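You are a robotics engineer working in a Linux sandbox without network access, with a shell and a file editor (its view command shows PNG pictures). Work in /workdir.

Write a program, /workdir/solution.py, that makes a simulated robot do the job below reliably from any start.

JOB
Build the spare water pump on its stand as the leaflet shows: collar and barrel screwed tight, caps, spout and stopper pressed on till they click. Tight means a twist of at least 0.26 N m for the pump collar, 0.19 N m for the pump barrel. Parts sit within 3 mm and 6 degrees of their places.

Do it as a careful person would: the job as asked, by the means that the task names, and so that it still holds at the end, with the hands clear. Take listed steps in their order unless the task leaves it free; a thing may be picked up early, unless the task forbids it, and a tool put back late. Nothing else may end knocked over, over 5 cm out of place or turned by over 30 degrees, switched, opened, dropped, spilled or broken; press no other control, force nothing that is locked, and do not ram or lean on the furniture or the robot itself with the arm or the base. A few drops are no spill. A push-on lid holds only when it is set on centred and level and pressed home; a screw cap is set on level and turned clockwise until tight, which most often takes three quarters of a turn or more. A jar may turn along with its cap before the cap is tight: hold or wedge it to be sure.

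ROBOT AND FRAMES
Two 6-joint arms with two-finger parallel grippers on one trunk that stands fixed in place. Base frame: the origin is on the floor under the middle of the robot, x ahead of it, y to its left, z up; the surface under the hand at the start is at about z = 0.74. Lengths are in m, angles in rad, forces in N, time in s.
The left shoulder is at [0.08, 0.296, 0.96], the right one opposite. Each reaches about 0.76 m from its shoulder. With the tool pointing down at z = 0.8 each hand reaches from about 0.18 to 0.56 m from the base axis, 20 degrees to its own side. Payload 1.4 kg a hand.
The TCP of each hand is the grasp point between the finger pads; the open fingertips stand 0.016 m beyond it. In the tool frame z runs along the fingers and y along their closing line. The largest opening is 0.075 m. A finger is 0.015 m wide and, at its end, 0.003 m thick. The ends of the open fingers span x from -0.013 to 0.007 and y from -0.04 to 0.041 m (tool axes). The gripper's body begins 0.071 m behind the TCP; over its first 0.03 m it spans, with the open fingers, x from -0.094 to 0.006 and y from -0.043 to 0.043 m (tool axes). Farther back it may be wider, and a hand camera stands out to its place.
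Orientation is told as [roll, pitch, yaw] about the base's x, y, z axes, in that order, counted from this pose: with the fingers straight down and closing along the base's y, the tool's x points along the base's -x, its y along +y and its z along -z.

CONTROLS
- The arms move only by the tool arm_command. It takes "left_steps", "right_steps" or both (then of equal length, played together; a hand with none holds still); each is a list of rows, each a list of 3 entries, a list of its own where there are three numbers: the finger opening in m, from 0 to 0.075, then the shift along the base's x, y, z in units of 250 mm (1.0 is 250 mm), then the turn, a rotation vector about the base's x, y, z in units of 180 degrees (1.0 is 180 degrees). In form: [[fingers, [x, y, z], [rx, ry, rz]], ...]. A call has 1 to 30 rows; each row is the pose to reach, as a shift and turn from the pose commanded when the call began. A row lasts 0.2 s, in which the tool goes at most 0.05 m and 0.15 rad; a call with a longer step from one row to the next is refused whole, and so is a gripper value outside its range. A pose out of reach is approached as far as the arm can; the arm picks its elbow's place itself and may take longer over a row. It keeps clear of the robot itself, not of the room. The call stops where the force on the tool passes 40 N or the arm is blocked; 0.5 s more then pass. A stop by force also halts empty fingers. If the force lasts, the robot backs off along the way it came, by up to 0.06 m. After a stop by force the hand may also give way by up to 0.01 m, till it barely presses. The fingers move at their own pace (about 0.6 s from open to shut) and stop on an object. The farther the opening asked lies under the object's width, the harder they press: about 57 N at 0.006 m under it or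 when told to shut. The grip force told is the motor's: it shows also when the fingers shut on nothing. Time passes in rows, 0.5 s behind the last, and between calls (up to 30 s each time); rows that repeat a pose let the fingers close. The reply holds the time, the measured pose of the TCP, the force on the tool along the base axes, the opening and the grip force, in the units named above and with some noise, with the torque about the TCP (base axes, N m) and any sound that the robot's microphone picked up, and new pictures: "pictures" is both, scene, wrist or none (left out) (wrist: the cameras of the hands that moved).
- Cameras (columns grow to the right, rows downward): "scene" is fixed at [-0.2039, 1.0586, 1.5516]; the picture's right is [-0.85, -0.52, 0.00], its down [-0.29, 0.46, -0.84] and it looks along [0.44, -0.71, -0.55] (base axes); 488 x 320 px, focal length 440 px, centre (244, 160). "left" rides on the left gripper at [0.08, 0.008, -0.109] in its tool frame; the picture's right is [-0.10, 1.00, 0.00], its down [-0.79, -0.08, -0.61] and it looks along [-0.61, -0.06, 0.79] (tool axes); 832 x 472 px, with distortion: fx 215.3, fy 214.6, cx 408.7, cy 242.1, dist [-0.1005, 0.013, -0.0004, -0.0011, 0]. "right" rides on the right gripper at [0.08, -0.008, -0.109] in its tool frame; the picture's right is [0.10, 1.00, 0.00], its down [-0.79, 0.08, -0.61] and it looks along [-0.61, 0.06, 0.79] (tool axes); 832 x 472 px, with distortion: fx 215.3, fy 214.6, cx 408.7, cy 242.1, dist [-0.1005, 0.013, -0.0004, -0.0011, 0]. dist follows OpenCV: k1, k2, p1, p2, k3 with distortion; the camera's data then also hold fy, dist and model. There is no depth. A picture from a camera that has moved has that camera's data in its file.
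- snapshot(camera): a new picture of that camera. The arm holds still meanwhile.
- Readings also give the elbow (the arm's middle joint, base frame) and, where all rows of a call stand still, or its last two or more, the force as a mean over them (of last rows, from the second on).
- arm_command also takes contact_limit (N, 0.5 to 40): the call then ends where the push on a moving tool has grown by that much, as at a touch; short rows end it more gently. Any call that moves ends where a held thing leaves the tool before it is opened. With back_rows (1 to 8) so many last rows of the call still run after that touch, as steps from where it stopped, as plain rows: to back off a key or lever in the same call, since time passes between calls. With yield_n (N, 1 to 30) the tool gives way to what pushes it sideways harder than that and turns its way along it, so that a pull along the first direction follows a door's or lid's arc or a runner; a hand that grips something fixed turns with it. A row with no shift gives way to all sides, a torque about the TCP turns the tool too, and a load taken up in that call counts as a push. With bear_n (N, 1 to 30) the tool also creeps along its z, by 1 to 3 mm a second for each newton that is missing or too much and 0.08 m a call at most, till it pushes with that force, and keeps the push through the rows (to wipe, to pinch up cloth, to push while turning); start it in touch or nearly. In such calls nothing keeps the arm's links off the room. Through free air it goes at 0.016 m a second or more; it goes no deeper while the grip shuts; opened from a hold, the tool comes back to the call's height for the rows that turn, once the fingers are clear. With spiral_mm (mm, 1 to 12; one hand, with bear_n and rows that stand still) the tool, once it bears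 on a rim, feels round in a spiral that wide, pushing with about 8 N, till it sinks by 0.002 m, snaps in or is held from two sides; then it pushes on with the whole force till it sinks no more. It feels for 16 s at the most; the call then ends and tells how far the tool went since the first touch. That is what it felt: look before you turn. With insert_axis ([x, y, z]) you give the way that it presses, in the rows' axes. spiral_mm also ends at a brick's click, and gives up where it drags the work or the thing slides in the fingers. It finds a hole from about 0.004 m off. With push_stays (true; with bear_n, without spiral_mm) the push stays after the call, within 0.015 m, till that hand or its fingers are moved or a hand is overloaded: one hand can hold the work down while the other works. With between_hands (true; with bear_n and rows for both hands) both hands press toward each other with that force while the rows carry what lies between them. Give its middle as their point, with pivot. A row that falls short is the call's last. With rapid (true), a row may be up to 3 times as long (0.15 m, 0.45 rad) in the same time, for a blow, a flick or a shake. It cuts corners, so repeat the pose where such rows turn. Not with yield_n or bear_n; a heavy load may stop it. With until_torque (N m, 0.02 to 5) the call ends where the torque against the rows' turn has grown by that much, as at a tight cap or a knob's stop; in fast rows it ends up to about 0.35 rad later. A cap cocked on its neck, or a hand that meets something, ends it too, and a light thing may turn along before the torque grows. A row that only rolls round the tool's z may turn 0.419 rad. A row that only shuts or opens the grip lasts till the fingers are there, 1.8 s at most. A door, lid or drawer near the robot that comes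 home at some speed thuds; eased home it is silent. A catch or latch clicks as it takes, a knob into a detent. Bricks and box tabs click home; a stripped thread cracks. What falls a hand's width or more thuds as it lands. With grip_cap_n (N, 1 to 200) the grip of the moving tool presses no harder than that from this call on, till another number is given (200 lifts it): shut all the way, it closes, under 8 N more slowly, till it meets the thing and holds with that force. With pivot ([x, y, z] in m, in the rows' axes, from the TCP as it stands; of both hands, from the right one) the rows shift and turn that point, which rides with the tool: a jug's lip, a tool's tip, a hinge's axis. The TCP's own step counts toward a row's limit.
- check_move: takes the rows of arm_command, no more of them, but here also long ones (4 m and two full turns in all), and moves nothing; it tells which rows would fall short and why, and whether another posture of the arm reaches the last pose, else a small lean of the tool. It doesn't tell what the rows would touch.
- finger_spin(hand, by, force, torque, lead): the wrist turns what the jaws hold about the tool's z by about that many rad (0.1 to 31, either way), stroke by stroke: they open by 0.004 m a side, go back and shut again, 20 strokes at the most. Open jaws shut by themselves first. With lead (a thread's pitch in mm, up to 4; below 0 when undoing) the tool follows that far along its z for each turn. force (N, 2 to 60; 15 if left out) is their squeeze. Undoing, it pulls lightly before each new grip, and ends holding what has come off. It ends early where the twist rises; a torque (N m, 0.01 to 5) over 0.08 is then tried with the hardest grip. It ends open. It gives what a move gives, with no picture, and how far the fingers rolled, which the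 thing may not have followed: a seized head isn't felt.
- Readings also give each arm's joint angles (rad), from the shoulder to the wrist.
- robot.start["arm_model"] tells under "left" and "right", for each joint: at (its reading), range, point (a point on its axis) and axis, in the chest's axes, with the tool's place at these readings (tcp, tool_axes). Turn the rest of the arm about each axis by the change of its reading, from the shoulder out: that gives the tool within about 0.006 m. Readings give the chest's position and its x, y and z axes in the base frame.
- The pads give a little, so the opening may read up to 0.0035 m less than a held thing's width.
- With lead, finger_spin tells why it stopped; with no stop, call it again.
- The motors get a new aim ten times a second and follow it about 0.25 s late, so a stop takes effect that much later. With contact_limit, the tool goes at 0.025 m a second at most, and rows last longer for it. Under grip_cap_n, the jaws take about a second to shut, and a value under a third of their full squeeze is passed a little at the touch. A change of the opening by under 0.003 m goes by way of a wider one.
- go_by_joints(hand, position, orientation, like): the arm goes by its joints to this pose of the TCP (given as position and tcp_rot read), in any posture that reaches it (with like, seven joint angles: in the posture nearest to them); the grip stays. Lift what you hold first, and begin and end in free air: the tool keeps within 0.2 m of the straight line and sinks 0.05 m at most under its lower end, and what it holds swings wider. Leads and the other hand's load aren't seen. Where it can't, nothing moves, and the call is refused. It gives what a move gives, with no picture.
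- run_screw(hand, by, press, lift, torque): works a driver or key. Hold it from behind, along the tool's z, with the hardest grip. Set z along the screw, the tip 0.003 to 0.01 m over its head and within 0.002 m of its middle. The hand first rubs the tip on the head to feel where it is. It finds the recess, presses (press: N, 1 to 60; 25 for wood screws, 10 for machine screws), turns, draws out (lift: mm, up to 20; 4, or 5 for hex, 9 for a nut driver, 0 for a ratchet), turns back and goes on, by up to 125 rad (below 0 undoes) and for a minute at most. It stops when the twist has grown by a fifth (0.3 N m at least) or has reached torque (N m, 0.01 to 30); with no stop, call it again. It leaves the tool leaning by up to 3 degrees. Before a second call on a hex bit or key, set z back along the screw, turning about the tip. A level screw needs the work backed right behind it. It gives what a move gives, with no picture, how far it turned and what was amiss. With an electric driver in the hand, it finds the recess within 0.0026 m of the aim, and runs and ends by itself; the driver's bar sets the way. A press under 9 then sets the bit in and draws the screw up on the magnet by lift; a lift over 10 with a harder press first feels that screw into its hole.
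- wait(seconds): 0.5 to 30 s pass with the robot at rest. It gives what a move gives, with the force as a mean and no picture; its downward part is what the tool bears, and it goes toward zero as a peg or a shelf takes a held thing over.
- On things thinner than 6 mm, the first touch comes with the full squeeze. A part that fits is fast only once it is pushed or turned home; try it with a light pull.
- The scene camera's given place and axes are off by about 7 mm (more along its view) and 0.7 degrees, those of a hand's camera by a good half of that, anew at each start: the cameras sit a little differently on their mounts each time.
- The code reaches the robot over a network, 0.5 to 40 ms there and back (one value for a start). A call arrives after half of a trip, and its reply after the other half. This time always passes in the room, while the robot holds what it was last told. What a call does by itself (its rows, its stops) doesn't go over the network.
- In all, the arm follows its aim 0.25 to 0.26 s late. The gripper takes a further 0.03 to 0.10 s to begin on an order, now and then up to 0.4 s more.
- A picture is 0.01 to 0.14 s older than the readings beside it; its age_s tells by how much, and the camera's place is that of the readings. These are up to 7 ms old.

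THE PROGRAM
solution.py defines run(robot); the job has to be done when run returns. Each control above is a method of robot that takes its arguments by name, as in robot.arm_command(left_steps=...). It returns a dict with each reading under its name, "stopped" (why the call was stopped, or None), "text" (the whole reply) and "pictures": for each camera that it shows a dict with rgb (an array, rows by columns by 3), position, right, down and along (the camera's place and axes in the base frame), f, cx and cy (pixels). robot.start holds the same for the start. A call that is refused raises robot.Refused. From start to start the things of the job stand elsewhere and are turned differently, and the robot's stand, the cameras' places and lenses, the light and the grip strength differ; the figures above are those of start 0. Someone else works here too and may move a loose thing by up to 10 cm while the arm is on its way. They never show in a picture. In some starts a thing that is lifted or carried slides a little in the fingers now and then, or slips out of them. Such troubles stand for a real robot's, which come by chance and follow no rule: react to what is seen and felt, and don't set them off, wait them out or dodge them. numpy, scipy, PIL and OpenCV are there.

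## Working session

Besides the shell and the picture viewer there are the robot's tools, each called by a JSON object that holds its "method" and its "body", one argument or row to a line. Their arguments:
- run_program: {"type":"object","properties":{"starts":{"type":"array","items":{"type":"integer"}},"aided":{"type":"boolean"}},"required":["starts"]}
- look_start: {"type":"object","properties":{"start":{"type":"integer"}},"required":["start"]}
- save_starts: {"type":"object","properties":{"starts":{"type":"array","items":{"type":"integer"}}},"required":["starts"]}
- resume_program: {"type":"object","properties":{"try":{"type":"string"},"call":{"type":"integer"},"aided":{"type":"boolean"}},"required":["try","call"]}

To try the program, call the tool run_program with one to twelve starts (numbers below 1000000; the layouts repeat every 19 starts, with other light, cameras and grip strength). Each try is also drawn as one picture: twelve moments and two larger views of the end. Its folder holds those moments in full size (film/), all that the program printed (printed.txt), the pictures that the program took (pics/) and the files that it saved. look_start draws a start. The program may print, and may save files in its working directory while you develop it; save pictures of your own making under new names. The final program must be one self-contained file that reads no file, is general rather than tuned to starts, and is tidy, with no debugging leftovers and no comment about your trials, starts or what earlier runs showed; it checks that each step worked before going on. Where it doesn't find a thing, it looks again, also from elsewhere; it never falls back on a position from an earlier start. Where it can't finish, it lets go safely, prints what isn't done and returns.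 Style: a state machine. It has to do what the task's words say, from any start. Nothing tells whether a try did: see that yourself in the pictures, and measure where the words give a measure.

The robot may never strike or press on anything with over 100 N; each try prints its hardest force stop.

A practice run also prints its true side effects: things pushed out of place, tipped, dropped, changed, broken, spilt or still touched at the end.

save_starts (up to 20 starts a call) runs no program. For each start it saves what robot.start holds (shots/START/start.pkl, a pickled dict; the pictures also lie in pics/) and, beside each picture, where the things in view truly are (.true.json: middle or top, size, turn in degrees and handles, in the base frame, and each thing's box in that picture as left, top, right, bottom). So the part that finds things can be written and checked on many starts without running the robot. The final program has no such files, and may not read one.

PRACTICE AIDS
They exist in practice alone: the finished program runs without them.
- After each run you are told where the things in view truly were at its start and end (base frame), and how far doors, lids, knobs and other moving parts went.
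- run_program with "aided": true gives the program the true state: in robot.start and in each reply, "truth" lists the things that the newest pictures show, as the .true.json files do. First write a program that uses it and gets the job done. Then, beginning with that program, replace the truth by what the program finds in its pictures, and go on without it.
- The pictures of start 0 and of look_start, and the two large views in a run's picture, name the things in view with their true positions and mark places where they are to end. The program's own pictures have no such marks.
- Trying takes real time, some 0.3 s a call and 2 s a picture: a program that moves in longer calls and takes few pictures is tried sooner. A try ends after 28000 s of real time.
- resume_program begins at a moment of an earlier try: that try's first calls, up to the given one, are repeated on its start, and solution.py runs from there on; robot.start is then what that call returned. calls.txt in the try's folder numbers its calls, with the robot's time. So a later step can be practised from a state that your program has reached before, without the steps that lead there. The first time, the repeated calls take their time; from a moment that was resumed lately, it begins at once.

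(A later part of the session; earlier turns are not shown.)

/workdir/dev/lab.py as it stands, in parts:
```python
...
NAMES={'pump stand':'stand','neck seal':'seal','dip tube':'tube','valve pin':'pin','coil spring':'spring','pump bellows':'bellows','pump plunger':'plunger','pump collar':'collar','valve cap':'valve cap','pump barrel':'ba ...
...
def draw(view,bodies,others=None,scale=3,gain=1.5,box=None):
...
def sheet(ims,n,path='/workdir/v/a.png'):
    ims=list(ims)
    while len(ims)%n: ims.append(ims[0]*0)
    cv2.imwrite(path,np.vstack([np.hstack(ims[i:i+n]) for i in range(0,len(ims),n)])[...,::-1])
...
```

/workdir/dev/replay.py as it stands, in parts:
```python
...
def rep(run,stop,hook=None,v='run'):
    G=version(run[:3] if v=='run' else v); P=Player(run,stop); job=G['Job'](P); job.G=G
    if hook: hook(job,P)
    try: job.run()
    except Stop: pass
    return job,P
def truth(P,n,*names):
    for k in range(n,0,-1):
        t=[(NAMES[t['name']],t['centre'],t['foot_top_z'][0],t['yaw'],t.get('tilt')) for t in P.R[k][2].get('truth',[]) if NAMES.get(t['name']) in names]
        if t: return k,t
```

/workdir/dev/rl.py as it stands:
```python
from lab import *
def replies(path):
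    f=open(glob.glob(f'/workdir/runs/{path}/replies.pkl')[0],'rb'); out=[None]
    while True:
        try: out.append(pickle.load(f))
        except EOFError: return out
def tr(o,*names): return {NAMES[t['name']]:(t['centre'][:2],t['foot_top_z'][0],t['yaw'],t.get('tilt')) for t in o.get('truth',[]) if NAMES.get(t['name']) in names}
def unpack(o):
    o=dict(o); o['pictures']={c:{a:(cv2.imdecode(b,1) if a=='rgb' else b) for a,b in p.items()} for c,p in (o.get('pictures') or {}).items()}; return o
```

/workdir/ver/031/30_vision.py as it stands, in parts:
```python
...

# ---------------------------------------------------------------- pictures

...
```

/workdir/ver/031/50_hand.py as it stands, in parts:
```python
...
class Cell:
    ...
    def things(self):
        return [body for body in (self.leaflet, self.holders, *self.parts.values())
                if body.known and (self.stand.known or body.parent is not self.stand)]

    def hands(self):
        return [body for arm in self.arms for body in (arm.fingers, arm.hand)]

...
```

View /workdir/v/a.png

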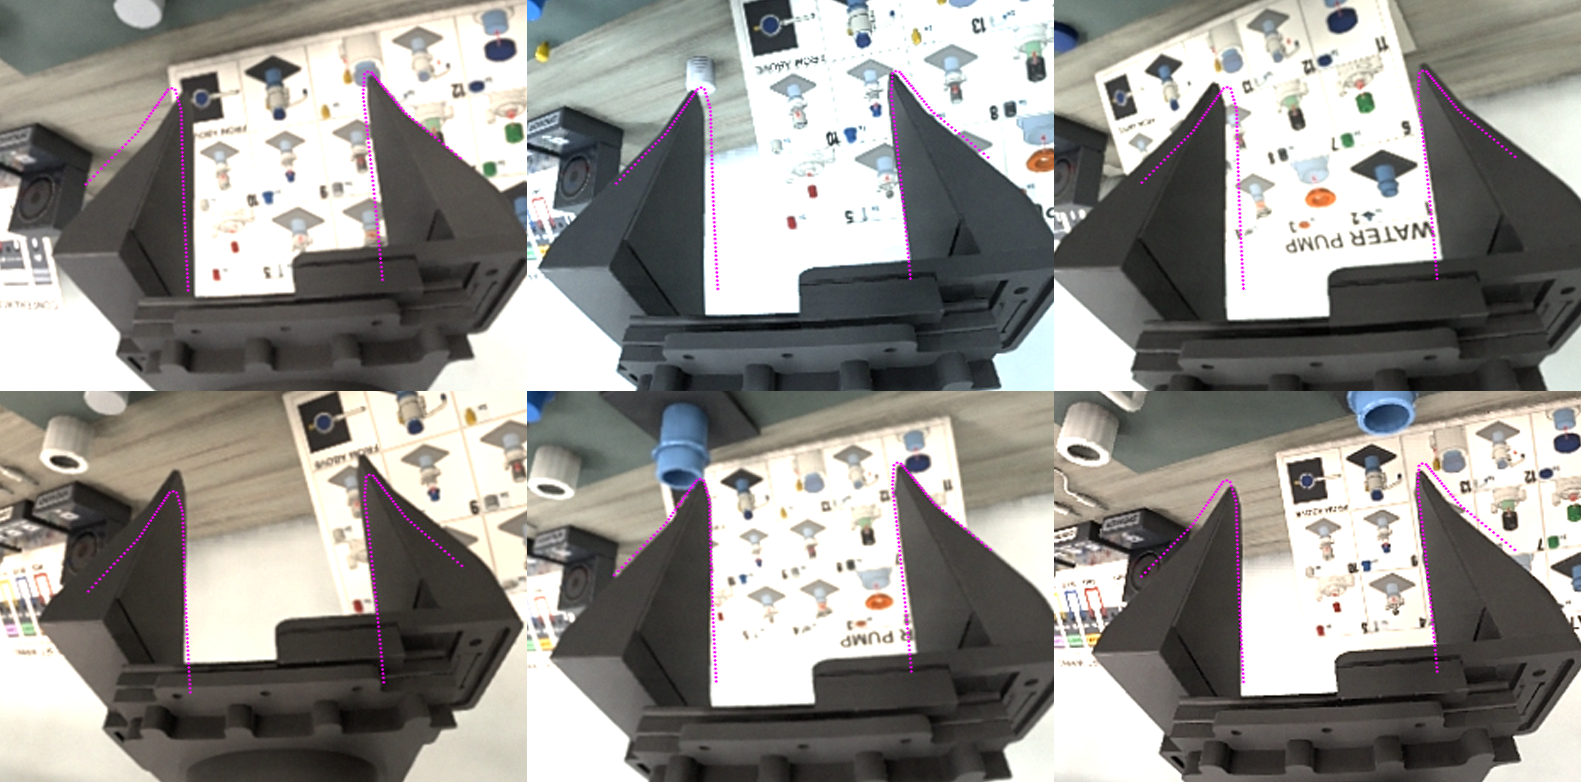

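```bash
cd /workdir; sed -n 17,60p runs/031_start33/tap.txt | cut -c1-220; cd dev; cat > t38.py <<'EOF'
from replay import *
def pics(run,calls,n=2,box=(100,0,730,440),scale=1.25,gain=1.5):
    ims=[]
    def hook(job,P):
        st=job.cell.study
        def study(arm,view,*a,**k):
            r=st(arm,view,*a,**k)
            if P.n in calls:
                im=draw(view,job.cell.things()+[arm.fingers],job.cell.things()+job.cell.hands(),scale=scale,gain=gain,box=box)
                cv2.putText(im,str(P.n),(5,25),0,0.8,(255,255,0),2); got[P.n]=im
            return r
        job.cell.study=study
    got={}
    job,P=rep(run,max(calls),hook); sheet(got.values(),n); return job,P
def raw(run,calls,n=2,box=(100,0,730,440),scale=1.25,gain=1.5):
    R=replies(run); ims=[]
    for c in calls:
        p=list(unpack(R[c][2])['pictures'].values())[0]['rgb']; x0,y0,x1,y1=box
        im=cv2.resize(np.clip(p[y0:y1,x0:x1]*gain,0,255).astype(np.uint8),None,fx=scale,fy=scale,interpolation=cv2.INTER_CUBIC); cv2.putText(im,str(c),(5,25),0,0.8,(255,255,0),2); ims.append(im)
    sheet(ims,n)
def track(run,name,lo=0,hi=9999):
    last=None
    for k,r in enumerate(replies(run)):
        if r and lo<=k<=hi:
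            for t in r[2].get('truth',[]):
                if NAMES.get(t['name'])==name:
                    s=(t['centre'],t['foot_top_z'],t['yaw'],t.get('tilt'))
                    if s!=last: print(k,*s)
                    last=s
EOF
python -c "
from t38 import *
track('031_start33','seal')"
```

```text
## STATE pick stand
## take seal:L0 open 18 cost 0.1
15 left_=18 [0.3539,0.0799,0.8025] [0.6,0.6,0.8] [0.01,0.05,-0.04] 0.0649 | 
16 camer=left  | 
## see l finge 0.52 holde 0.49 seal 0.93 barre 0.93 spout 0.59 plung 0.73 sprin 0.35 
17 left_=13 [0.3522,0.0811,0.7986] [0.5,-0.1,-0.7] [0.0,-0.02,-0.04] 0.0649 | 
## settle (0.2,0.8,-0.3) lag (-0.1,-0.3,0.2)
18 left_=17 [0.3504,0.0808,0.7702] [0.6,-0.1,-0.3] [0.01,-0.01,0.05] 0.0649 | 
19 left_=13 [0.3512,0.0804,0.7716] [1.2,0.2,-0.5] [0.01,-0.02,-0.02] 0.0649 | 
## settle (-0.4,0.4,-0.4) lag (0.6,-0.8,1.5)
20 left_=3 grip_=30 [0.3507,0.0809,0.7715] [-1.1,1.6,0.0] [0.0,-0.04,-0.02] 0.0455 | 
21 left_=7 [0.3503,0.0819,0.7913] [1.1,0.0,-2.3] [-0.03,0.01,0.01] 0.0455 | 
22 camer=left  | 
## see l finge 0.40 holde 0.43 seal 0.79 barre 0.88 spout 0.47 plung 0.71 sprin 0.32  inhand(-0.6,-0.1,9.4) p-0.8
## STATE set_down stand
23 left_=16 [0.2742,-0.1184,0.8127] [-1.2,0.8,0.5] [0.02,0.06,0.05] 0.0454 | 
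24 camer=left  | 
## see l finge 0.77 barre 0.85 seal 0.45 spout 0.69 push  0.63 stopp 0.88  inhand(-0.2,-0.1,12.1) p0.9
25 left_=17 [0.2702,-0.1165,0.776] [2.9,-6.9,-1.0] [0.03,0.07,-0.04] 0.0454 | 
## settle (0.4,0.9,0.8) lag (0.4,-1.1,1.2)
26 left_=9 [0.2702,-0.1198,0.7687] [2.9,-5.2,0.4] [0.06,0.01,-0.08] 0.0454 | 
## glide  inhand(-0.2,-0.1,12.1) p0.9
27 left_=1 [0.2703,-0.1196,0.7686] [0.0,0.5,0.1] [0.03,0.04,0.01] 0.0454 | 
28 left_=3 [0.2709,-0.1199,0.769] [0.3,-1.0,0.2] [0.01,0.02,0.0] 0.0655 | heard: thud, thud, thud
29 left_=9 [0.2703,-0.1177,0.796] [-2.4,4.5,-1.1] [-0.09,-0.03,0.0] 0.0655 | 
30 camer=left  | 
## PRINT The seal was not at its place.
## see l finge 0.76 barre 0.84 spout 0.64 seal 0.00 stopp 0.85 push  0.63 
## STATE search stand
31 left_=28 [0.29,0.4591,1.0204] [2.5,1.0,1.3] [-0.01,0.07,0.0] 0.0655 | 
32 right=9 [0.3132,-0.2419,0.9519] [-0.5,-0.7,0.8] [0.0,-0.01,0.03] 0.0752 | 
33 camer=right  | 
34 right=6 [0.3903,-0.2407,0.958] [3.0,0.8,1.6] [-0.02,0.01,0.0] 0.0752 | 
35 camer=right  | 
36 left_=13 [0.3711,0.1308,0.977] [-1.4,1.9,0.0] [-0.01,0.02,-0.07] 0.0751 | 
37 camer=left  | 
38 left_=11 [0.3922,0.4344,0.9661] [0.2,-0.1,1.4] [0.01,0.09,0.04] 0.0751 | 
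39 camer=left  | 
40 left_=5 [0.3136,0.4509,0.9503] [-1.7,-1.4,-1.7] [-0.04,-0.06,0.02] 0.0751 | 
41 camer=left  | 
42 right=9 [0.3679,0.0202,0.9757] [-1.8,-3.0,-1.4] [0.03,0.03,0.06] 0.0752 | 
43 camer=right  | 
44 left_=9 [0.2903,0.4594,1.0197] [3.1,2.9,2.7] [-0.06,0.07,-0.01] 0.0751 | 
45 right=18 [0.2928,-0.4626,1.0184] [2.3,-1.2,0.7] [-0.02,-0.01,-0.02] 0.0752 | 
1 [0.353, 0.087, 0.754] [0.749, 0.76] -133.0 0
20 [0.353, 0.087, 0.755] [0.749, 0.76] -132.0 0
21 [0.352, 0.088, 0.774] [0.768, 0.78] -132.0 1
23 [0.279, -0.109, 0.789] [0.783, 0.795] -176.0 0
25 [0.275, -0.106, 0.751] [0.745, 0.757] -176.0 1
26 [0.275, -0.109, 0.744] [0.738, 0.75] -177.0 1
28 [1.08, -0.175, 0.159] [0.139, 0.179] -30.0 150
29 [1.017, -0.19, 0.078] [0.073, 0.084] -179.0 0
```

```bash
cd /workdir; f(){ awk -v a=$2 -v b=$3 '/^[0-9]/{n=$1} n>=a&&n<=b' runs/031_start$1/tap.txt; }; grep -n "STATE" runs/031_start21/tap.txt | sed -n 22,34p | tr '\n' ' '; awk '/STATE fit spring/{p=1} /STATE pick bellows/{p=0} p' runs/031_start21/tap.txt | cut -c1-170; cd dev; python -c "
from t38 import *
track('031_start21','spring',200,345); track('031_start21','valve cap',200,345)"
```

```text
312:## STATE fit pin 337:## STATE check pin 345:## STATE pick valve cap 359:## STATE fit valve cap 394:## STATE check valve cap 402:## STATE pick spring 415:## STATE fit spring 457:## STATE check spring 466:## STATE pick bellows 479:## STATE fit bellows 575:## STATE recover bellows 581:## STATE fit bellows 591:## STATE recover bellows ## STATE fit spring
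258 left_=26 [0.3517,0.0171,0.9405] [-3.0,3.4,-1.6] [0.0,0.0,-0.04] 0.032 | 
259 camer=left  | 
## see l finge 0.62 colla 0.87 stand 0.19 valve 0.71 sprin 0.40 holde 0.27 spout 0.74  seat(4.4,2.2,52.5) t1.7 inhand(0.4,0.1,12.3) p-1.4
260 right=30 [0.3771,-0.1091,0.9443] [1.7,-1.0,1.0] [-0.07,0.08,0.01] 0.03 | 
261 right=2 [0.3745,-0.1014,0.9433] [-2.5,-0.6,-0.6] [-0.02,-0.04,-0.01] 0.03 | 
262 camer=right  | 
## see r finge 0.69 colla 0.58 stand 0.43 valve 0.39 sprin 0.14  seat(4.8,1.8,52.5) t1.7 inhand(0.4,0.1,12.3) p-1.4
263 left_=16 [0.3485,0.0157,0.9164] [-1.0,0.4,-0.4] [-0.02,-0.01,-0.01] 0.032 | 
264 left_=13 [0.3487,0.0151,0.9189] [-0.1,-0.3,-0.3] [-0.01,0.03,0.03] 0.032 | 
## settle (0.1,0.6,0.5) lag (0.4,-0.1,2.4)
265 camer=right  | 
## see r finge 0.47 colla 0.59 stand 0.43 valve 0.37 sprin 0.31  seat(0.1,0.7,31.2) t0.2 inhand(0.6,0.1,12.0) p-1.4
266 camer=left  | 
## see l finge 0.48 colla 0.81 stand 0.24 valve 0.37 sprin 0.38 holde 0.33 spout 0.66  seat(-0.4,0.7,30.5) t0.1 inhand(0.5,0.2,12.1) p-1.3
267 left_=13 [0.35,0.0143,0.9166] [0.3,-1.8,-0.6] [-0.02,0.01,0.04] 0.032 | 
268 left_=13 [0.3489,0.0147,0.9181] [1.0,-1.1,0.7] [0.07,-0.02,-0.01] 0.032 | 
269 left_=13 [0.3487,0.0153,0.9173] [0.6,-0.4,0.1] [-0.03,-0.02,-0.01] 0.032 | 
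## settle (-0.5,0.9,-0.7) lag (0.4,-0.6,3.2)
270 left_=9 [0.3491,0.014,0.9144] [0.2,0.3,1.5] [0.03,-0.04,0.0] 0.032 | 
## glide  seat(0.2,-0.8,26.4) t0.8 inhand(0.5,0.2,12.1) p-1.3
271 left_=9 [0.3492,0.0142,0.9142] [-2.1,2.3,1.2] [0.02,-0.02,-0.05] 0.032 | 
## glide  seat(0.4,-0.6,26.2) t0.8 inhand(0.5,0.2,12.1) p-1.3
272 left_=29 [0.3502,0.0142,0.9145] [3.0,-3.1,3.2] [0.11,0.05,0.02] 0.032 | 
## rock  seat(1.2,-0.5,26.5) t0.6 inhand(0.5,0.2,12.1) p-1.3
273 left_=29 [0.3479,0.0141,0.9085] [-3.0,2.7,-1.4] [-0.04,-0.02,-0.01] 0.032 | 
## rock  seat(-1.4,-0.3,20.5) t0.2 inhand(0.5,0.2,12.1) p-1.3
274 left_=9 [0.348,0.0144,0.8994] [-1.9,2.4,0.2] [-0.02,0.0,-0.05] 0.032 | 
## glide  seat(-1.0,0.1,11.4) t0.2 inhand(0.5,0.2,12.1) p-1.3
275 left_=9 [0.3494,0.015,0.8916] [-0.6,0.8,0.2] [0.02,-0.06,-0.03] 0.032 | 
## glide  seat(0.5,0.8,3.6) t0.3 inhand(0.5,0.2,12.1) p-1.3
276 left_=9 [0.3487,0.0139,0.8909] [-2.7,2.5,1.4] [-0.01,-0.07,0.03] 0.032 | 
## glide  seat(0.0,-0.4,2.9) t0.6 inhand(0.5,0.2,12.1) p-1.3
277 left_=29 [0.3491,0.014,0.8913] [-0.5,0.3,1.9] [0.03,0.0,0.0] 0.032 | 
## rock  seat(0.3,-0.4,3.2) t0.5 inhand(0.5,0.2,12.1) p-1.3
278 left_=29 [0.3492,0.0144,0.8913] [-1.0,1.3,0.8] [0.05,-0.05,0.01] 0.032 | 
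## rock  seat(0.3,0.0,3.2) t0.3 inhand(0.5,0.2,12.1) p-1.3
279 left_=29 [0.3486,0.0148,0.888] [-4.9,4.7,-2.1] [-0.06,-0.02,-0.06] 0.032 | 
## rock  seat(-0.3,0.6,-0.1) t0.3 inhand(0.5,0.2,12.1) p-1.3
280 left_=1 [0.3484,0.0141,0.8885] [-0.5,-0.3,-0.7] [-0.05,0.02,0.0] 0.032 | 
281 left_=3 [0.3485,0.0141,0.8884] [-0.9,0.5,-1.4] [-0.01,0.01,0.03] 0.0507 | 
282 left_=11 [0.3512,0.0127,0.9319] [1.5,-1.4,0.7] [-0.02,-0.06,0.0] 0.0507 | 
## STATE check spring
283 camer=left  | 
## see l finge 0.41 colla 0.82 stand 0.20 valve 0.47 sprin 0.66 holde 0.31 spout 0.73  seat(0.1,-0.0,-0.4) t0.4
284 camer=right  | 
## see r finge 0.47 colla 0.56 stand 0.36 sprin 0.28  seat(-0.0,-0.0,0.0) t0.6
## PRINT The spring is in place.
285 left_=16 [0.2911,0.459,1.0224] [1.9,0.9,1.1] [-0.01,0.03,0.01] 0.0507 | 
286 right=30 [0.2983,-0.4582,1.0164] [1.8,-1.3,1.3] [-0.02,-0.03,0.06] 0.03 | 
287 right=2 [0.2964,-0.4598,1.0173] [1.4,-1.7,1.5] [-0.01,-0.03,0.07] 0.03 | 
200 [0.237, 0.422, 0.766] [0.749, 0.784] -148.0 0
255 [0.237, 0.422, 0.767] [0.749, 0.784] -148.0 0
256 [0.236, 0.422, 0.795] [0.778, 0.813] -148.0 0
258 [0.351, 0.017, 0.917] [0.899, 0.935] -134.0 2
260 [0.351, 0.017, 0.917] [0.899, 0.936] -134.0 2
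263 [0.347, 0.016, 0.893] [0.875, 0.911] -134.0 2
264 [0.347, 0.015, 0.895] [0.877, 0.913] -134.0 2
267 [0.348, 0.014, 0.893] [0.875, 0.911] -134.0 2
268 [0.347, 0.015, 0.894] [0.876, 0.912] -134.0 2
269 [0.347, 0.016, 0.893] [0.875, 0.911] -134.0 2
270 [0.348, 0.014, 0.891] [0.873, 0.909] -134.0 2
272 [0.348, 0.013, 0.891] [0.873, 0.909] -134.0 2
273 [0.346, 0.014, 0.885] [0.867, 0.903] -134.0 1
274 [0.347, 0.015, 0.876] [0.858, 0.894] -134.0 1
275 [0.348, 0.015, 0.868] [0.85, 0.885] -134.0 1
276 [0.348, 0.015, 0.868] [0.85, 0.886] -134.0 1
279 [0.348, 0.015, 0.864] [0.847, 0.882] -134.0 1
280 [0.348, 0.015, 0.865] [0.847, 0.882] -134.0 1
281 [0.348, 0.015, 0.863] [0.846, 0.881] -134.0 0
300 [0.348, 0.016, 0.863] [0.846, 0.881] -135.0 0
303 [0.348, 0.018, 0.863] [0.846, 0.881] -135.0 0
305 [0.349, 0.018, 0.863] [0.846, 0.881] -135.0 0
306 [0.347, 0.016, 0.863] [0.846, 0.881] -132.0 0
307 [0.348, 0.016, 0.863] [0.846, 0.881] -131.0 0
308 [0.347, 0.015, 0.863] [0.846, 0.881] -131.0 0
309 [0.348, 0.016, 0.864] [0.846, 0.881] -131.0 1
310 [0.348, 0.016, 0.863] [0.846, 0.881] -131.0 0
319 [0.348, 0.016, 0.863] [0.846, 0.881] -131.0 1
322 [0.348, 0.016, 0.863] [0.846, 0.881] -131.0 0
338 [0.347, 0.015, 0.863] [0.846, 0.881] -127.0 0
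339 [0.349, 0.017, 0.864] [0.846, 0.883] -127.0 4
340 [0.349, 0.017, 0.864] [0.846, 0.882] -128.0 3
341 [0.349, 0.017, 0.864] [0.846, 0.882] -127.0 3
342 [0.35, 0.018, 0.864] [0.846, 0.882] -127.0 2
343 [0.35, 0.018, 0.864] [0.846, 0.882] -127.0 3
345 [0.347, 0.015, 0.865] [0.846, 0.884] -125.0 6
200 [0.365, 0.24, 0.76] [0.749, 0.772] -122.0 0
223 [0.365, 0.239, 0.761] [0.749, 0.773] -121.0 0
224 [0.363, 0.24, 0.792] [0.78, 0.803] -121.0 0
226 [0.351, 0.017, 0.904] [0.893, 0.916] -150.0 1
228 [0.351, 0.016, 0.905] [0.893, 0.917] -150.0 1
230 [0.348, 0.017, 0.88] [0.869, 0.892] -149.0 0
231 [0.348, 0.016, 0.882] [0.871, 0.894] -149.0 0
234 [0.349, 0.015, 0.881] [0.869, 0.892] -149.0 0
235 [0.348, 0.016, 0.881] [0.869, 0.893] -149.0 0
236 [0.349, 0.017, 0.882] [0.87, 0.893] -149.0 0
237 [0.349, 0.015, 0.872] [0.861, 0.884] -150.0 0
238 [0.35, 0.014, 0.872] [0.86, 0.883] -149.0 1
239 [0.347, 0.016, 0.864] [0.852, 0.876] -150.0 1
240 [0.348, 0.015, 0.863] [0.851, 0.874] -149.0 0
241 [0.348, 0.015, 0.863] [0.851, 0.874] -149.0 1
242 [0.349, 0.015, 0.862] [0.851, 0.874] -149.0 1
243 [0.348, 0.016, 0.861] [0.85, 0.873] -149.0 1
244 [0.348, 0.016, 0.862] [0.85, 0.873] -149.0 1
245 [0.348, 0.016, 0.862] [0.85, 0.873] -149.0 0
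272 [0.348, 0.016, 0.862] [0.85, 0.873] -150.0 0
273 [0.347, 0.014, 0.863] [0.85, 0.876] -147.0 6
274 [0.347, 0.015, 0.863] [0.85, 0.875] -142.0 5
275 [0.348, 0.016, 0.862] [0.85, 0.873] -141.0 0
279 [0.348, 0.015, 0.862] [0.85, 0.873] -126.0 1
280 [0.348, 0.015, 0.862] [0.85, 0.873] -126.0 0
281 [0.348, 0.016, 0.861] [0.85, 0.873] -126.0 0
303 [0.349, 0.017, 0.861] [0.85, 0.873] -126.0 0
306 [0.347, 0.016, 0.861] [0.85, 0.873] -126.0 0
307 [0.348, 0.016, 0.861] [0.85, 0.873] -127.0 0
338 [0.347, 0.015, 0.863] [0.85, 0.875] -121.0 4
339 [0.349, 0.017, 0.861] [0.85, 0.873] -120.0 0
343 [0.349, 0.018, 0.861] [0.85, 0.873] -120.0 0
344 [0.35, 0.018, 0.862] [0.85, 0.873] -120.0 0
345 [0.348, 0.016, 0.862] [0.85, 0.874] -119.0 3
```

```bash
cd /workdir; cat > dev/tp.sh <<'EOF'
#!/bin/bash
# tp.sh run from to : marks and calls of tap.txt, short
awk -v a=$2 -v b=$3 '/^[0-9]/{n=$1} n>=a&&n<=b' /workdir/runs/$1/tap.txt | sed -e 's/ | $//' -e 's/stops so far: [0-9]*//' -e 's/; the commanded pose is now the measured one//' -e 's/\] \[[-0-9.,]*\] \(0\.0[0-9]*\)/] \1/' | grep -v "camer=" | cut -c1-${4:-170}
EOF
chmod +x dev/tp.sh; dev/tp.sh 031_start21 290 352 | grep "##" ; cd dev;  python -c "
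from t38 import *
track('031_start21','bellows',290,352)"
```

```text
## settle (1.4,-1.2,-4.2) lag (-0.6,0.5,3.9)
## settle (0.6,-0.6,0.6) lag (-0.8,0.8,3.7)
## see r finge 0.79 colla 0.57 stand 0.40 bello 0.34 sprin 0.49  inhand(-5.9,0.1,11.7) p45.2
## STATE fit bellows
## see r finge 0.91 holde 0.05 stand 0.42 colla 0.80 bello 0.33 sprin 0.41 valve 0.23  seat(-0.5,0.4,51.5) t1.8 inhand(-5.8,0.1,11.7) p46.0
## see l finge 0.95 stand 0.39 colla 0.60 bello 0.35 sprin 0.45 spout 0.45 plung 0.59  seat(-1.3,-0.0,52.4) t3.0 inhand(-5.5,0.1,11.5) p47.2
## settle (0.3,-0.5,1.0) lag (-1.0,1.5,3.1)
## see l finge 0.95 stand 0.40 colla 0.61 bello 0.45 sprin 0.25 spout 0.46 plung 0.66  seat(0.0,-0.6,37.7) t0.3 inhand(-5.5,0.2,11.5) p47.5
## see r finge 0.92 stand 0.46 colla 0.80 bello 0.32 holde 0.02 sprin 0.26 push  0.45  seat(-0.2,-0.4,36.9) t0.3 inhand(-5.3,0.1,11.2) p47.5
## settle (-0.1,0.0,-1.0) lag (-0.6,0.9,3.7)
## glide  seat(-1.6,-0.8,26.2) t0.2 inhand(-5.3,0.1,11.2) p47.5
## glide  seat(0.2,-1.5,17.4) t0.2 inhand(-5.3,0.1,11.2) p47.5
## glide  seat(0.7,-1.3,8.5) t0.1 inhand(-5.3,0.1,11.2) p47.5
## glide  seat(0.1,0.6,3.5) t0.4 inhand(-5.3,0.1,11.2) p47.5
## glide  seat(1.1,0.2,3.4) t0.7 inhand(-5.3,0.1,11.2) p47.5
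## rock  seat(1.1,0.7,3.1) t1.0 inhand(-5.3,0.1,11.2) p47.5
## rock  seat(1.8,1.0,3.2) t0.8 inhand(-5.3,0.1,11.2) p47.5
## rock  seat(1.8,1.5,3.3) t0.9 inhand(-5.3,0.1,11.2) p47.5
## glide  seat(0.7,-0.5,43.3) t0.1 inhand(-5.3,0.1,11.2) p47.5
## see r finge 0.86 stand 0.45 colla 0.79 bello 0.38 holde 0.01 sprin 0.28 push  0.47  seat(0.8,0.7,47.3) t0.9 inhand(-10.3,0.1,7.8) p47.4
## see l finge 0.96 stand 0.40 colla 0.62 bello 0.39 sprin 0.42 spout 0.44 plung 0.66  seat(0.8,0.7,47.3) t0.9 inhand(-10.3,0.1,7.8) p47.4
## settle (2.7,2.9,5.8) lag (-5.2,-2.5,-7.1)
## see l finge 0.96 stand 0.38 colla 0.61 bello 0.45 sprin 0.21 spout 0.42 plung 0.64  seat(2.8,2.7,43.7) t1.0 inhand(-10.1,0.0,7.3) p47.4
## see r finge 0.89 stand 0.45 colla 0.77 bello 0.34 holde 0.06 sprin 0.15 push  0.45  seat(3.4,1.5,42.8) t0.9 inhand(-10.0,0.1,7.2) p47.6
## settle (3.8,4.1,5.3) lag (-14.7,-13.1,-22.9)
## see l finge 0.96 stand 0.41 colla 0.63 bello 0.49 sprin 0.26 spout 0.43 plung 0.66  seat(3.9,4.3,43.3) t1.4 inhand(-9.9,0.0,6.9) p47.6
## see r finge 0.86 stand 0.43 colla 0.78 bello 0.32 holde 0.01 sprin 0.22 push  0.39  seat(4.2,3.5,42.9) t1.0 inhand(-9.8,0.1,6.7) p48.0
## settle (3.3,3.9,5.0) lag (-22.3,-21.6,-38.1)
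## see l finge 0.96 stand 0.40 colla 0.61 bello 0.48 sprin 0.24 spout 0.43 plung 0.61  seat(3.6,4.2,42.9) t1.4 inhand(-9.7,0.0,6.6) p47.8
## see r finge 0.88 stand 0.43 colla 0.78 bello 0.34 holde 0.04 sprin 0.22 push  0.45  seat(3.7,3.6,42.2) t1.2 inhand(-9.7,0.1,6.5) p48.0
## settle (2.6,5.0,4.5) lag (-30.1,-32.5,-51.5)
## glide  seat(4.8,6.9,39.7) t1.9 inhand(-9.7,0.1,6.5) p48.0
## glide  seat(5.3,7.8,39.0) t2.2 inhand(-9.7,0.1,6.5) p48.0
## rock  seat(3.7,6.7,39.0) t1.8 inhand(-9.7,0.1,6.5) p48.0
## rock  seat(-0.3,1.4,27.0) t0.5 inhand(-9.7,0.1,6.5) p48.0
## glide  seat(0.1,2.1,8.5) t0.7 inhand(-9.7,0.1,6.5) p48.0
## glide  seat(2.0,2.1,7.2) t1.0 inhand(-9.7,0.1,6.5) p48.0
## rock  seat(1.2,2.9,7.6) t0.9 inhand(-9.7,0.1,6.5) p48.0
## rock  seat(1.7,3.0,7.6) t0.9 inhand(-9.7,0.1,6.5) p48.0
## rock  seat(1.6,4.1,7.5) t0.9 inhand(-9.7,0.1,6.5) p48.0
## glide  seat(-6.1,-5.1,16.3) t3.3 inhand(-9.7,0.1,6.5) p48.0
## see r finge 0.95 stand 0.40 colla 0.64 bello 0.31 holde 0.03 push  0.44  seat(-4.0,-5.5,15.7) t1.9 inhand(-9.6,0.0,6.0) p46.3
## see l finge 0.97 stand 0.44 colla 0.60 bello 0.29 spout 0.45  seat(-4.0,-5.5,15.7) t1.9 inhand(-9.6,0.0,6.0) p46.3
## PRINT Setback: something is in the way of the right hand.
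## STATE recover bellows
290 [0.621, -0.131, 0.76] [0.74, 0.78] 168.0 0
292 [0.624, -0.131, 0.76] [0.74, 0.78] 168.0 0
293 [0.621, -0.131, 0.785] [0.765, 0.805] 168.0 1
295 [0.347, 0.016, 0.916] [0.896, 0.936] 140.0 1
299 [0.348, 0.014, 0.902] [0.88, 0.923] 139.0 3
300 [0.347, 0.015, 0.902] [0.88, 0.923] 139.0 3
303 [0.346, 0.017, 0.902] [0.88, 0.923] 139.0 4
304 [0.346, 0.016, 0.9] [0.879, 0.922] 139.0 4
305 [0.347, 0.016, 0.9] [0.878, 0.921] 139.0 3
306 [0.346, 0.015, 0.89] [0.868, 0.911] 139.0 4
307 [0.347, 0.015, 0.881] [0.859, 0.902] 139.0 3
308 [0.347, 0.015, 0.871] [0.85, 0.893] 139.0 4
309 [0.348, 0.016, 0.867] [0.846, 0.889] 139.0 4
310 [0.348, 0.016, 0.867] [0.845, 0.888] 139.0 4
311 [0.348, 0.016, 0.867] [0.846, 0.888] 139.0 3
312 [0.349, 0.016, 0.867] [0.846, 0.888] 139.0 2
313 [0.349, 0.016, 0.866] [0.846, 0.887] 139.0 2
315 [0.348, 0.015, 0.906] [0.885, 0.927] 139.0 1
318 [0.351, 0.016, 0.901] [0.881, 0.922] 139.0 2
319 [0.351, 0.017, 0.901] [0.881, 0.922] 139.0 1
322 [0.352, 0.019, 0.901] [0.881, 0.922] 139.0 2
328 [0.352, 0.019, 0.901] [0.881, 0.922] 139.0 1
329 [0.352, 0.02, 0.901] [0.881, 0.922] 139.0 1
332 [0.352, 0.02, 0.901] [0.881, 0.921] 139.0 0
333 [0.352, 0.02, 0.901] [0.881, 0.921] 140.0 0
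335 [0.353, 0.022, 0.9] [0.878, 0.922] 141.0 5
336 [0.353, 0.022, 0.899] [0.877, 0.922] 141.0 7
337 [0.352, 0.021, 0.899] [0.877, 0.922] 141.0 8
338 [0.348, 0.016, 0.887] [0.863, 0.91] 142.0 9
339 [0.35, 0.017, 0.868] [0.845, 0.891] 142.0 7
340 [0.349, 0.017, 0.868] [0.845, 0.89] 143.0 6
341 [0.35, 0.018, 0.868] [0.845, 0.89] 143.0 6
345 [0.346, 0.014, 0.875] [0.851, 0.898] 145.0 10
348 [0.347, 0.014, 0.874] [0.851, 0.897] 145.0 9
349 [0.341, 0.01, 0.884] [0.861, 0.907] 145.0 10
```

```bash
cd /workdir; cat >> dev/t38.py <<'EOF'
def merged(run,name,lo,hi,hosts=('stand',)):
    R=replies(run); last=None; n=0; T={}
    for l in open(f'/workdir/runs/{run}/tap.txt'):
        if l[0].isdigit():
            n=int(l.split()[0]); f=l.split()[-0:]; force=[w for w in l.split('|')[0].split() if w.startswith('[')]; note=l.split('|')[1].strip().replace('stops so far: 1','')[:70]
            for t in R[n][2].get('truth',[]): T[NAMES.get(t['name'])]=t
            if force: fz=force[1]
            if note and lo<=n<=hi: print('   ',n,note)
        elif lo<=n<=hi:
            t=T[name]; s=T['stand']['centre']
            w=l[3:].strip()
            if w.startswith('see'): w=' '.join(w.split()[:2])+' '+' '.join(a+b for a,b in zip(w.split(),w.split()[1:]) if a==name[:5].strip())+' '+w[w.find('seat'):]*('seat' in w)
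            print(n,w[:110],'| %d,%d,%d t%d'%(1000*(t['centre'][0]-s[0]),1000*(t['centre'][1]-s[1]),1000*(t['foot_top_z'][0]-0.749-STEPS[name].seat),t['tilt']),fz if w[:4] in('glid','rock') else '')
EOF
cd dev; python -c "
from t38 import *
merged('031_start25','spring',232,300)"; grep -n "pick spring" -A16 ../runs/031_start25/tap.txt | grep "##"
```

```text
232 see r  seat(0.1,-0.2,-0.2) t0.3 | 131,271,-106 t0 
232 PRINT The valve cap is in place. | 131,271,-106 t0 
234 STATE pick spring | 131,271,-106 t0 
234 take sprin:L0 open 18 cost 0.3 | 131,271,-106 t0 
236 see l sprin0.52  | 131,271,-106 t0 
237 settle (-0.6,-0.5,-1.0) lag (0.6,0.6,3.0) | 131,271,-106 t0 
239 settle (-3.3,-1.2,-4.9) lag (2.4,1.0,6.8) | 131,271,-106 t0 
242 see l sprin0.36  | 127,271,-81 t1 
242 STATE fit spring | 127,271,-81 t1 
245 see l sprin0.35 seat(4.1,1.2,59.1) t1.9 inhand(0.9,0.1,3.9) p-1.5 | 4,0,57 t1 
247 see r sprin0.29 seat(4.3,0.4,59.3) t2.1 inhand(0.8,0.1,4.1) p-1.5 | 4,0,57 t2 
249 settle (0.6,1.3,0.1) lag (1.3,0.2,5.7) | 0,0,26 t2 
250 see r sprin0.50 seat(0.8,1.5,29.4) t0.4 inhand(0.7,0.1,4.3) p-1.5 | 0,0,26 t2 
251 see l sprin0.32 seat(0.5,1.4,29.6) t0.5 inhand(0.8,0.1,4.2) p-1.4 | 0,0,26 t2 
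254 settle (0.4,-0.5,0.9) lag (0.6,0.6,3.2) | 0,-1,28 t2 
255 see r sprin0.39 seat(0.6,-0.5,31.0) t0.4 inhand(0.8,0.1,4.1) p-1.4 | 0,-1,28 t2 
256 see l sprin0.32 seat(0.4,-0.4,30.9) t0.3 inhand(0.8,0.1,4.1) p-1.4 | 0,-1,28 t2 
259 settle (-0.6,0.0,-0.9) lag (0.6,0.8,3.0) | -1,-2,26 t1 
260 glide  seat(-0.4,0.2,19.5) t0.2 inhand(0.8,0.1,4.1) p-1.4 | -1,-2,16 t1 [-2.9,0.6,-1.1]
261 glide  seat(-0.5,0.5,9.1) t0.1 inhand(0.8,0.1,4.1) p-1.4 | -1,-2,6 t1 [-1.6,0.8,-0.2]
262 glide  seat(-0.1,0.4,2.1) t0.1 inhand(0.8,0.1,4.1) p-1.4 | -1,-2,0 t2 [-3.3,2.8,-0.3]
263 glide  seat(0.4,0.4,1.7) t0.3 inhand(0.8,0.1,4.1) p-1.4 | 0,-1,0 t2 [-0.9,1.5,0.8]
264 rock  seat(0.8,0.8,1.4) t0.3 inhand(0.8,0.1,4.1) p-1.4 | 1,-2,0 t2 [-5.5,4.4,-1.3]
265 rock  seat(1.3,1.2,1.7) t0.8 inhand(0.8,0.1,4.1) p-1.4 | 1,-1,0 t2 [-3.5,1.8,-0.1]
266 rock  seat(1.1,-0.4,2.2) t0.9 inhand(0.8,0.1,4.1) p-1.4 | 1,-1,0 t2 [2.0,-1.5,0.3]
268 glide  seat(0.8,-0.3,35.2) t0.1 inhand(0.8,0.1,4.1) p-1.4 | 0,-3,33 t1 [0.5,-1.7,0.7]
269 see l sprin0.36 seat(0.3,0.3,37.4) t0.3 inhand(2.2,0.2,1.8) p-1.1 | 0,-3,33 t1 
270 see r sprin0.41 seat(0.2,0.3,37.5) t0.3 inhand(2.2,0.2,1.7) p-1.1 | 0,-3,33 t1 
272 settle (-0.4,1.5,-1.6) lag (0.7,0.3,1.8) | -1,-1,23 t1 
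273 see r sprin0.36 seat(-0.7,1.6,28.8) t0.3 inhand(2.2,0.2,1.6) p-1.1 | -1,-1,23 t1 
274 see l sprin0.37 seat(-0.7,1.4,28.7) t0.4 inhand(2.2,0.2,1.5) p-1.1 | -1,-1,23 t1 
277 settle (-0.1,0.9,-3.8) lag (0.7,0.3,4.8) | -1,-2,20 t1 
278 see r sprin0.47 seat(-0.5,0.8,26.4) t0.3 inhand(2.2,0.2,1.5) p-1.1 | -1,-2,20 t1 
279 see l sprin0.42 seat(-0.3,0.6,26.2) t0.3 inhand(2.3,0.2,1.4) p-1.0 | -1,-2,20 t1 
282 settle (0.1,0.1,0.7) lag (0.6,0.5,2.5) | -1,-3,24 t1 
283 glide  seat(0.1,0.8,22.9) t0.1 inhand(2.3,0.2,1.4) p-1.0 | -1,-3,17 t1 [-2.0,1.7,-0.7]
284 glide  seat(-2.0,1.5,10.3) t0.3 inhand(2.3,0.2,1.4) p-1.0 | -2,-2,4 t1 [-4.1,2.3,-1.2]
285 glide  seat(0.4,0.4,4.9) t0.4 inhand(2.3,0.2,1.4) p-1.0 | 0,-2,0 t1 [-2.0,2.3,-0.4]
286 glide  seat(0.9,1.0,4.5) t0.6 inhand(2.3,0.2,1.4) p-1.0 | 0,-2,0 t1 [0.6,0.1,3.8]
287 rock  seat(0.7,0.2,4.7) t0.7 inhand(2.3,0.2,1.4) p-1.0 | 0,-2,0 t1 [3.2,-3.7,3.6]
288 rock  seat(1.0,1.2,4.4) t0.8 inhand(2.3,0.2,1.4) p-1.0 | 0,-2,0 t1 [-3.5,1.9,-1.1]
289 rock  seat(1.2,1.4,4.3) t0.8 inhand(2.3,0.2,1.4) p-1.0 | 0,-2,0 t1 [-4.5,3.8,0.3]
291 glide  seat(0.9,1.4,34.7) t0.1 inhand(2.3,0.2,1.4) p-1.0 | 0,-2,30 t1 [-1.7,0.1,-1.4]
292 see l sprin0.33 seat(0.5,0.5,35.2) t0.7 inhand(2.6,0.2,0.6) p-1.5 | 0,-2,30 t1 
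293 see r sprin0.41 seat(0.4,0.3,34.8) t0.7 inhand(2.4,0.2,0.9) p-1.6 | 0,-2,30 t1 
295 settle (-0.6,1.1,-2.4) lag (0.7,-0.1,4.3) | -1,-1,21 t1 
296 see r sprin0.40 seat(-0.7,1.2,27.8) t0.2 inhand(2.4,0.2,0.9) p-1.6 | -1,-1,21 t1 
297 see l sprin0.40 seat(-0.1,2.1,27.6) t0.6 inhand(2.5,0.2,0.9) p-1.4 | -1,-1,21 t1 
300 settle (0.6,-1.8,2.2) lag (0.3,0.7,2.0) | 0,-4,26 t1 
373:## STATE pick spring
374-## take sprin:L0 open 18 cost 0.3
377-## see l finge 0.76 sprin 0.52 
379-## settle (-0.6,-0.5,-1.0) lag (0.6,0.6,3.0)
382-## settle (-3.3,-1.2,-4.9) lag (2.4,1.0,6.8)
386-## see l finge 0.72 sprin 0.36  inhand(-1.3,0.2,7.0) p-0.6
387-## STATE fit spring
```

```bash
cd /workdir/dev; python -c "
from t38 import *
merged('031_start22','barrel',385,445)"
```

```text
385 settle (-0.2,-0.6,-3.5) lag (-0.7,2.7,6.6) | 0,2,63 t13 
386 see l barre0.37 seat(-0.8,-1.0,72.7) t0.7 inhand(-3.3,-0.1,11.0) p27.1 | 0,2,63 t13 
387 see r barre0.46 seat(-1.4,0.3,73.2) t1.5 inhand(-3.4,-0.3,11.0) p27.5 | 0,2,63 t13 
390 settle (-0.4,1.4,1.7) lag (-0.9,2.4,4.3) | 1,3,69 t12 
391 see l barre0.40 seat(-0.5,1.4,77.9) t0.2 inhand(-3.4,-0.3,10.9) p27.5 | 1,3,69 t12 
392 see r barre0.47 seat(-0.0,1.5,78.3) t0.2 inhand(-3.4,-0.3,10.8) p27.6 | 1,3,69 t12 
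395 settle (-0.5,-0.6,-0.9) lag (-0.8,2.4,5.2) | 0,2,66 t12 
396 see l barre0.39 seat(-0.5,-0.7,75.1) t0.2 inhand(-3.4,-0.3,10.8) p27.6 | 0,2,66 t12 
397 see r barre0.49 seat(-0.4,-0.1,75.5) t0.2 inhand(-3.4,-0.4,10.8) p27.7 | 0,2,66 t12 
400 settle (0.3,0.3,-0.6) lag (-1.5,2.7,4.5) | 1,3,66 t12 
401 glide  seat(-1.1,-0.6,66.0) t0.2 inhand(-3.4,-0.4,10.8) p27.7 | 0,2,57 t12 [-4.7,-3.3,-2.9]
402 glide  seat(-2.6,1.7,58.5) t0.4 inhand(-3.4,-0.4,10.8) p27.7 | -1,4,49 t12 [1.9,1.8,0.2]
403 glide  seat(-1.6,1.4,49.2) t0.3 inhand(-3.4,-0.4,10.8) p27.7 | 0,4,40 t11 [-1.0,-2.0,-2.7]
404 glide  seat(-0.2,1.3,42.4) t0.2 inhand(-3.4,-0.4,10.8) p27.7 | 1,4,34 t11 [-1.6,-1.1,-0.2]
405 glide  seat(-0.8,0.7,33.7) t0.1 inhand(-3.4,-0.4,10.8) p27.7 | 0,4,24 t12 [-1.6,-2.4,-0.7]
406 glide  seat(-1.3,1.2,27.4) t0.3 inhand(-3.4,-0.4,10.8) p27.7 | 0,4,18 t11 [-0.3,-2.0,-0.6]
407 glide  seat(1.0,1.6,26.7) t0.8 inhand(-3.4,-0.4,10.8) p27.7 | 2,4,17 t11 [0.5,-1.0,0.7]
408 rock  seat(1.4,0.7,26.9) t1.0 inhand(-3.4,-0.4,10.8) p27.7 | 2,4,17 t11 [1.7,1.4,2.4]
409 rock  seat(1.8,0.7,26.6) t0.8 inhand(-3.4,-0.4,10.8) p27.7 | 3,4,17 t11 [-2.0,-2.3,0.6]
410 rock  seat(2.0,1.3,26.6) t0.9 inhand(-3.4,-0.4,10.8) p27.7 | 3,4,17 t11 [-1.4,-2.0,1.0]
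413 glide  seat(-0.5,1.4,81.5) t0.1 inhand(-3.4,-0.4,10.8) p27.7 | 1,4,72 t12 [3.4,3.4,2.4]
414 see r barre0.45 seat(-0.7,1.8,82.5) t3.1 inhand(-4.2,-0.3,10.9) p30.7 | 1,3,72 t12 
415 see l barre0.45 seat(-0.7,1.8,82.5) t3.1 inhand(-4.2,-0.3,10.9) p30.7 | 1,3,72 t12 
417 settle (1.3,0.2,0.9) lag (-1.5,2.6,3.8) | 1,3,69 t9 
418 see l barre0.44 seat(0.9,-0.0,76.8) t0.1 inhand(-4.1,-0.3,10.8) p30.8 | 1,3,69 t9 
419 see r barre0.52 seat(0.7,1.0,77.1) t0.7 inhand(-4.2,-0.5,10.8) p31.3 | 1,3,69 t9 
422 settle (0.8,-0.3,-0.3) lag (-1.3,2.8,4.7) | 2,2,68 t8 
423 see l barre0.44 seat(0.8,-0.3,75.7) t0.2 inhand(-4.2,-0.5,10.8) p31.3 | 2,2,68 t8 
424 see r barre0.52 seat(0.8,0.7,76.6) t0.1 inhand(-4.1,-0.6,10.7) p31.4 | 2,2,68 t8 
427 settle (0.7,0.9,0.9) lag (-1.2,2.9,5.2) | 2,3,69 t8 
428 glide  seat(-2.5,-0.4,66.4) t0.3 inhand(-4.1,-0.6,10.7) p31.4 | -1,2,59 t8 [-1.1,-0.7,-1.8]
429 glide  seat(-1.2,0.6,58.3) t0.2 inhand(-4.1,-0.6,10.7) p31.4 | 0,3,51 t8 [0.6,-0.3,-0.7]
430 glide  seat(-0.7,-0.4,50.3) t0.0 inhand(-4.1,-0.6,10.7) p31.4 | 0,3,43 t8 [-0.8,-1.0,-0.5]
431 glide  seat(-0.6,0.8,43.2) t0.3 inhand(-4.1,-0.6,10.7) p31.4 | 1,4,36 t8 [0.2,0.3,0.2]
432 glide  seat(-1.2,-0.2,36.0) t0.3 inhand(-4.1,-0.6,10.7) p31.4 | 0,3,27 t8 [2.7,1.7,-0.1]
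433 glide  seat(-2.5,0.3,28.2) t0.3 inhand(-4.1,-0.6,10.7) p31.4 | -1,3,20 t8 [-1.2,-0.6,-1.0]
434 glide  seat(1.7,0.6,27.2) t0.8 inhand(-4.1,-0.6,10.7) p31.4 | 2,4,19 t7 [-0.6,0.8,1.5]
435 rock  seat(0.6,1.4,27.3) t1.0 inhand(-4.1,-0.6,10.7) p31.4 | 2,4,20 t7 [-1.2,-2.7,-0.9]
436 rock  seat(0.6,0.6,27.3) t0.6 inhand(-4.1,-0.6,10.7) p31.4 | 2,3,19 t8 [-1.1,-2.2,0.3]
437 rock  seat(0.3,1.3,27.5) t0.6 inhand(-4.1,-0.6,10.7) p31.4 | 2,2,19 t8 [-0.5,-1.2,0.6]
439 glide  seat(-0.2,0.8,79.8) t0.0 inhand(-4.1,-0.6,10.7) p31.4 | 1,2,72 t8 [-2.1,-3.1,-3.8]
440 see r barre0.51 seat(-1.4,0.2,80.9) t3.6 inhand(-4.7,-0.2,10.0) p34.7 | 1,2,72 t8 
441 see l barre0.50 seat(-1.4,0.2,80.9) t3.6 inhand(-4.7,-0.2,10.0) p34.7 | 1,2,72 t8 
443 settle (-0.1,-0.5,0.2) lag (-0.2,2.2,4.5) | 1,1,70 t5 
444 see l barre0.51 seat(-0.3,-0.6,76.1) t0.3 inhand(-4.7,-0.2,10.0) p34.7 | 1,1,70 t5 
445 see r barre0.56 seat(-0.4,-0.2,76.7) t0.3 inhand(-4.7,-0.2,9.8) p34.7 | 1,1,70 t5 
```

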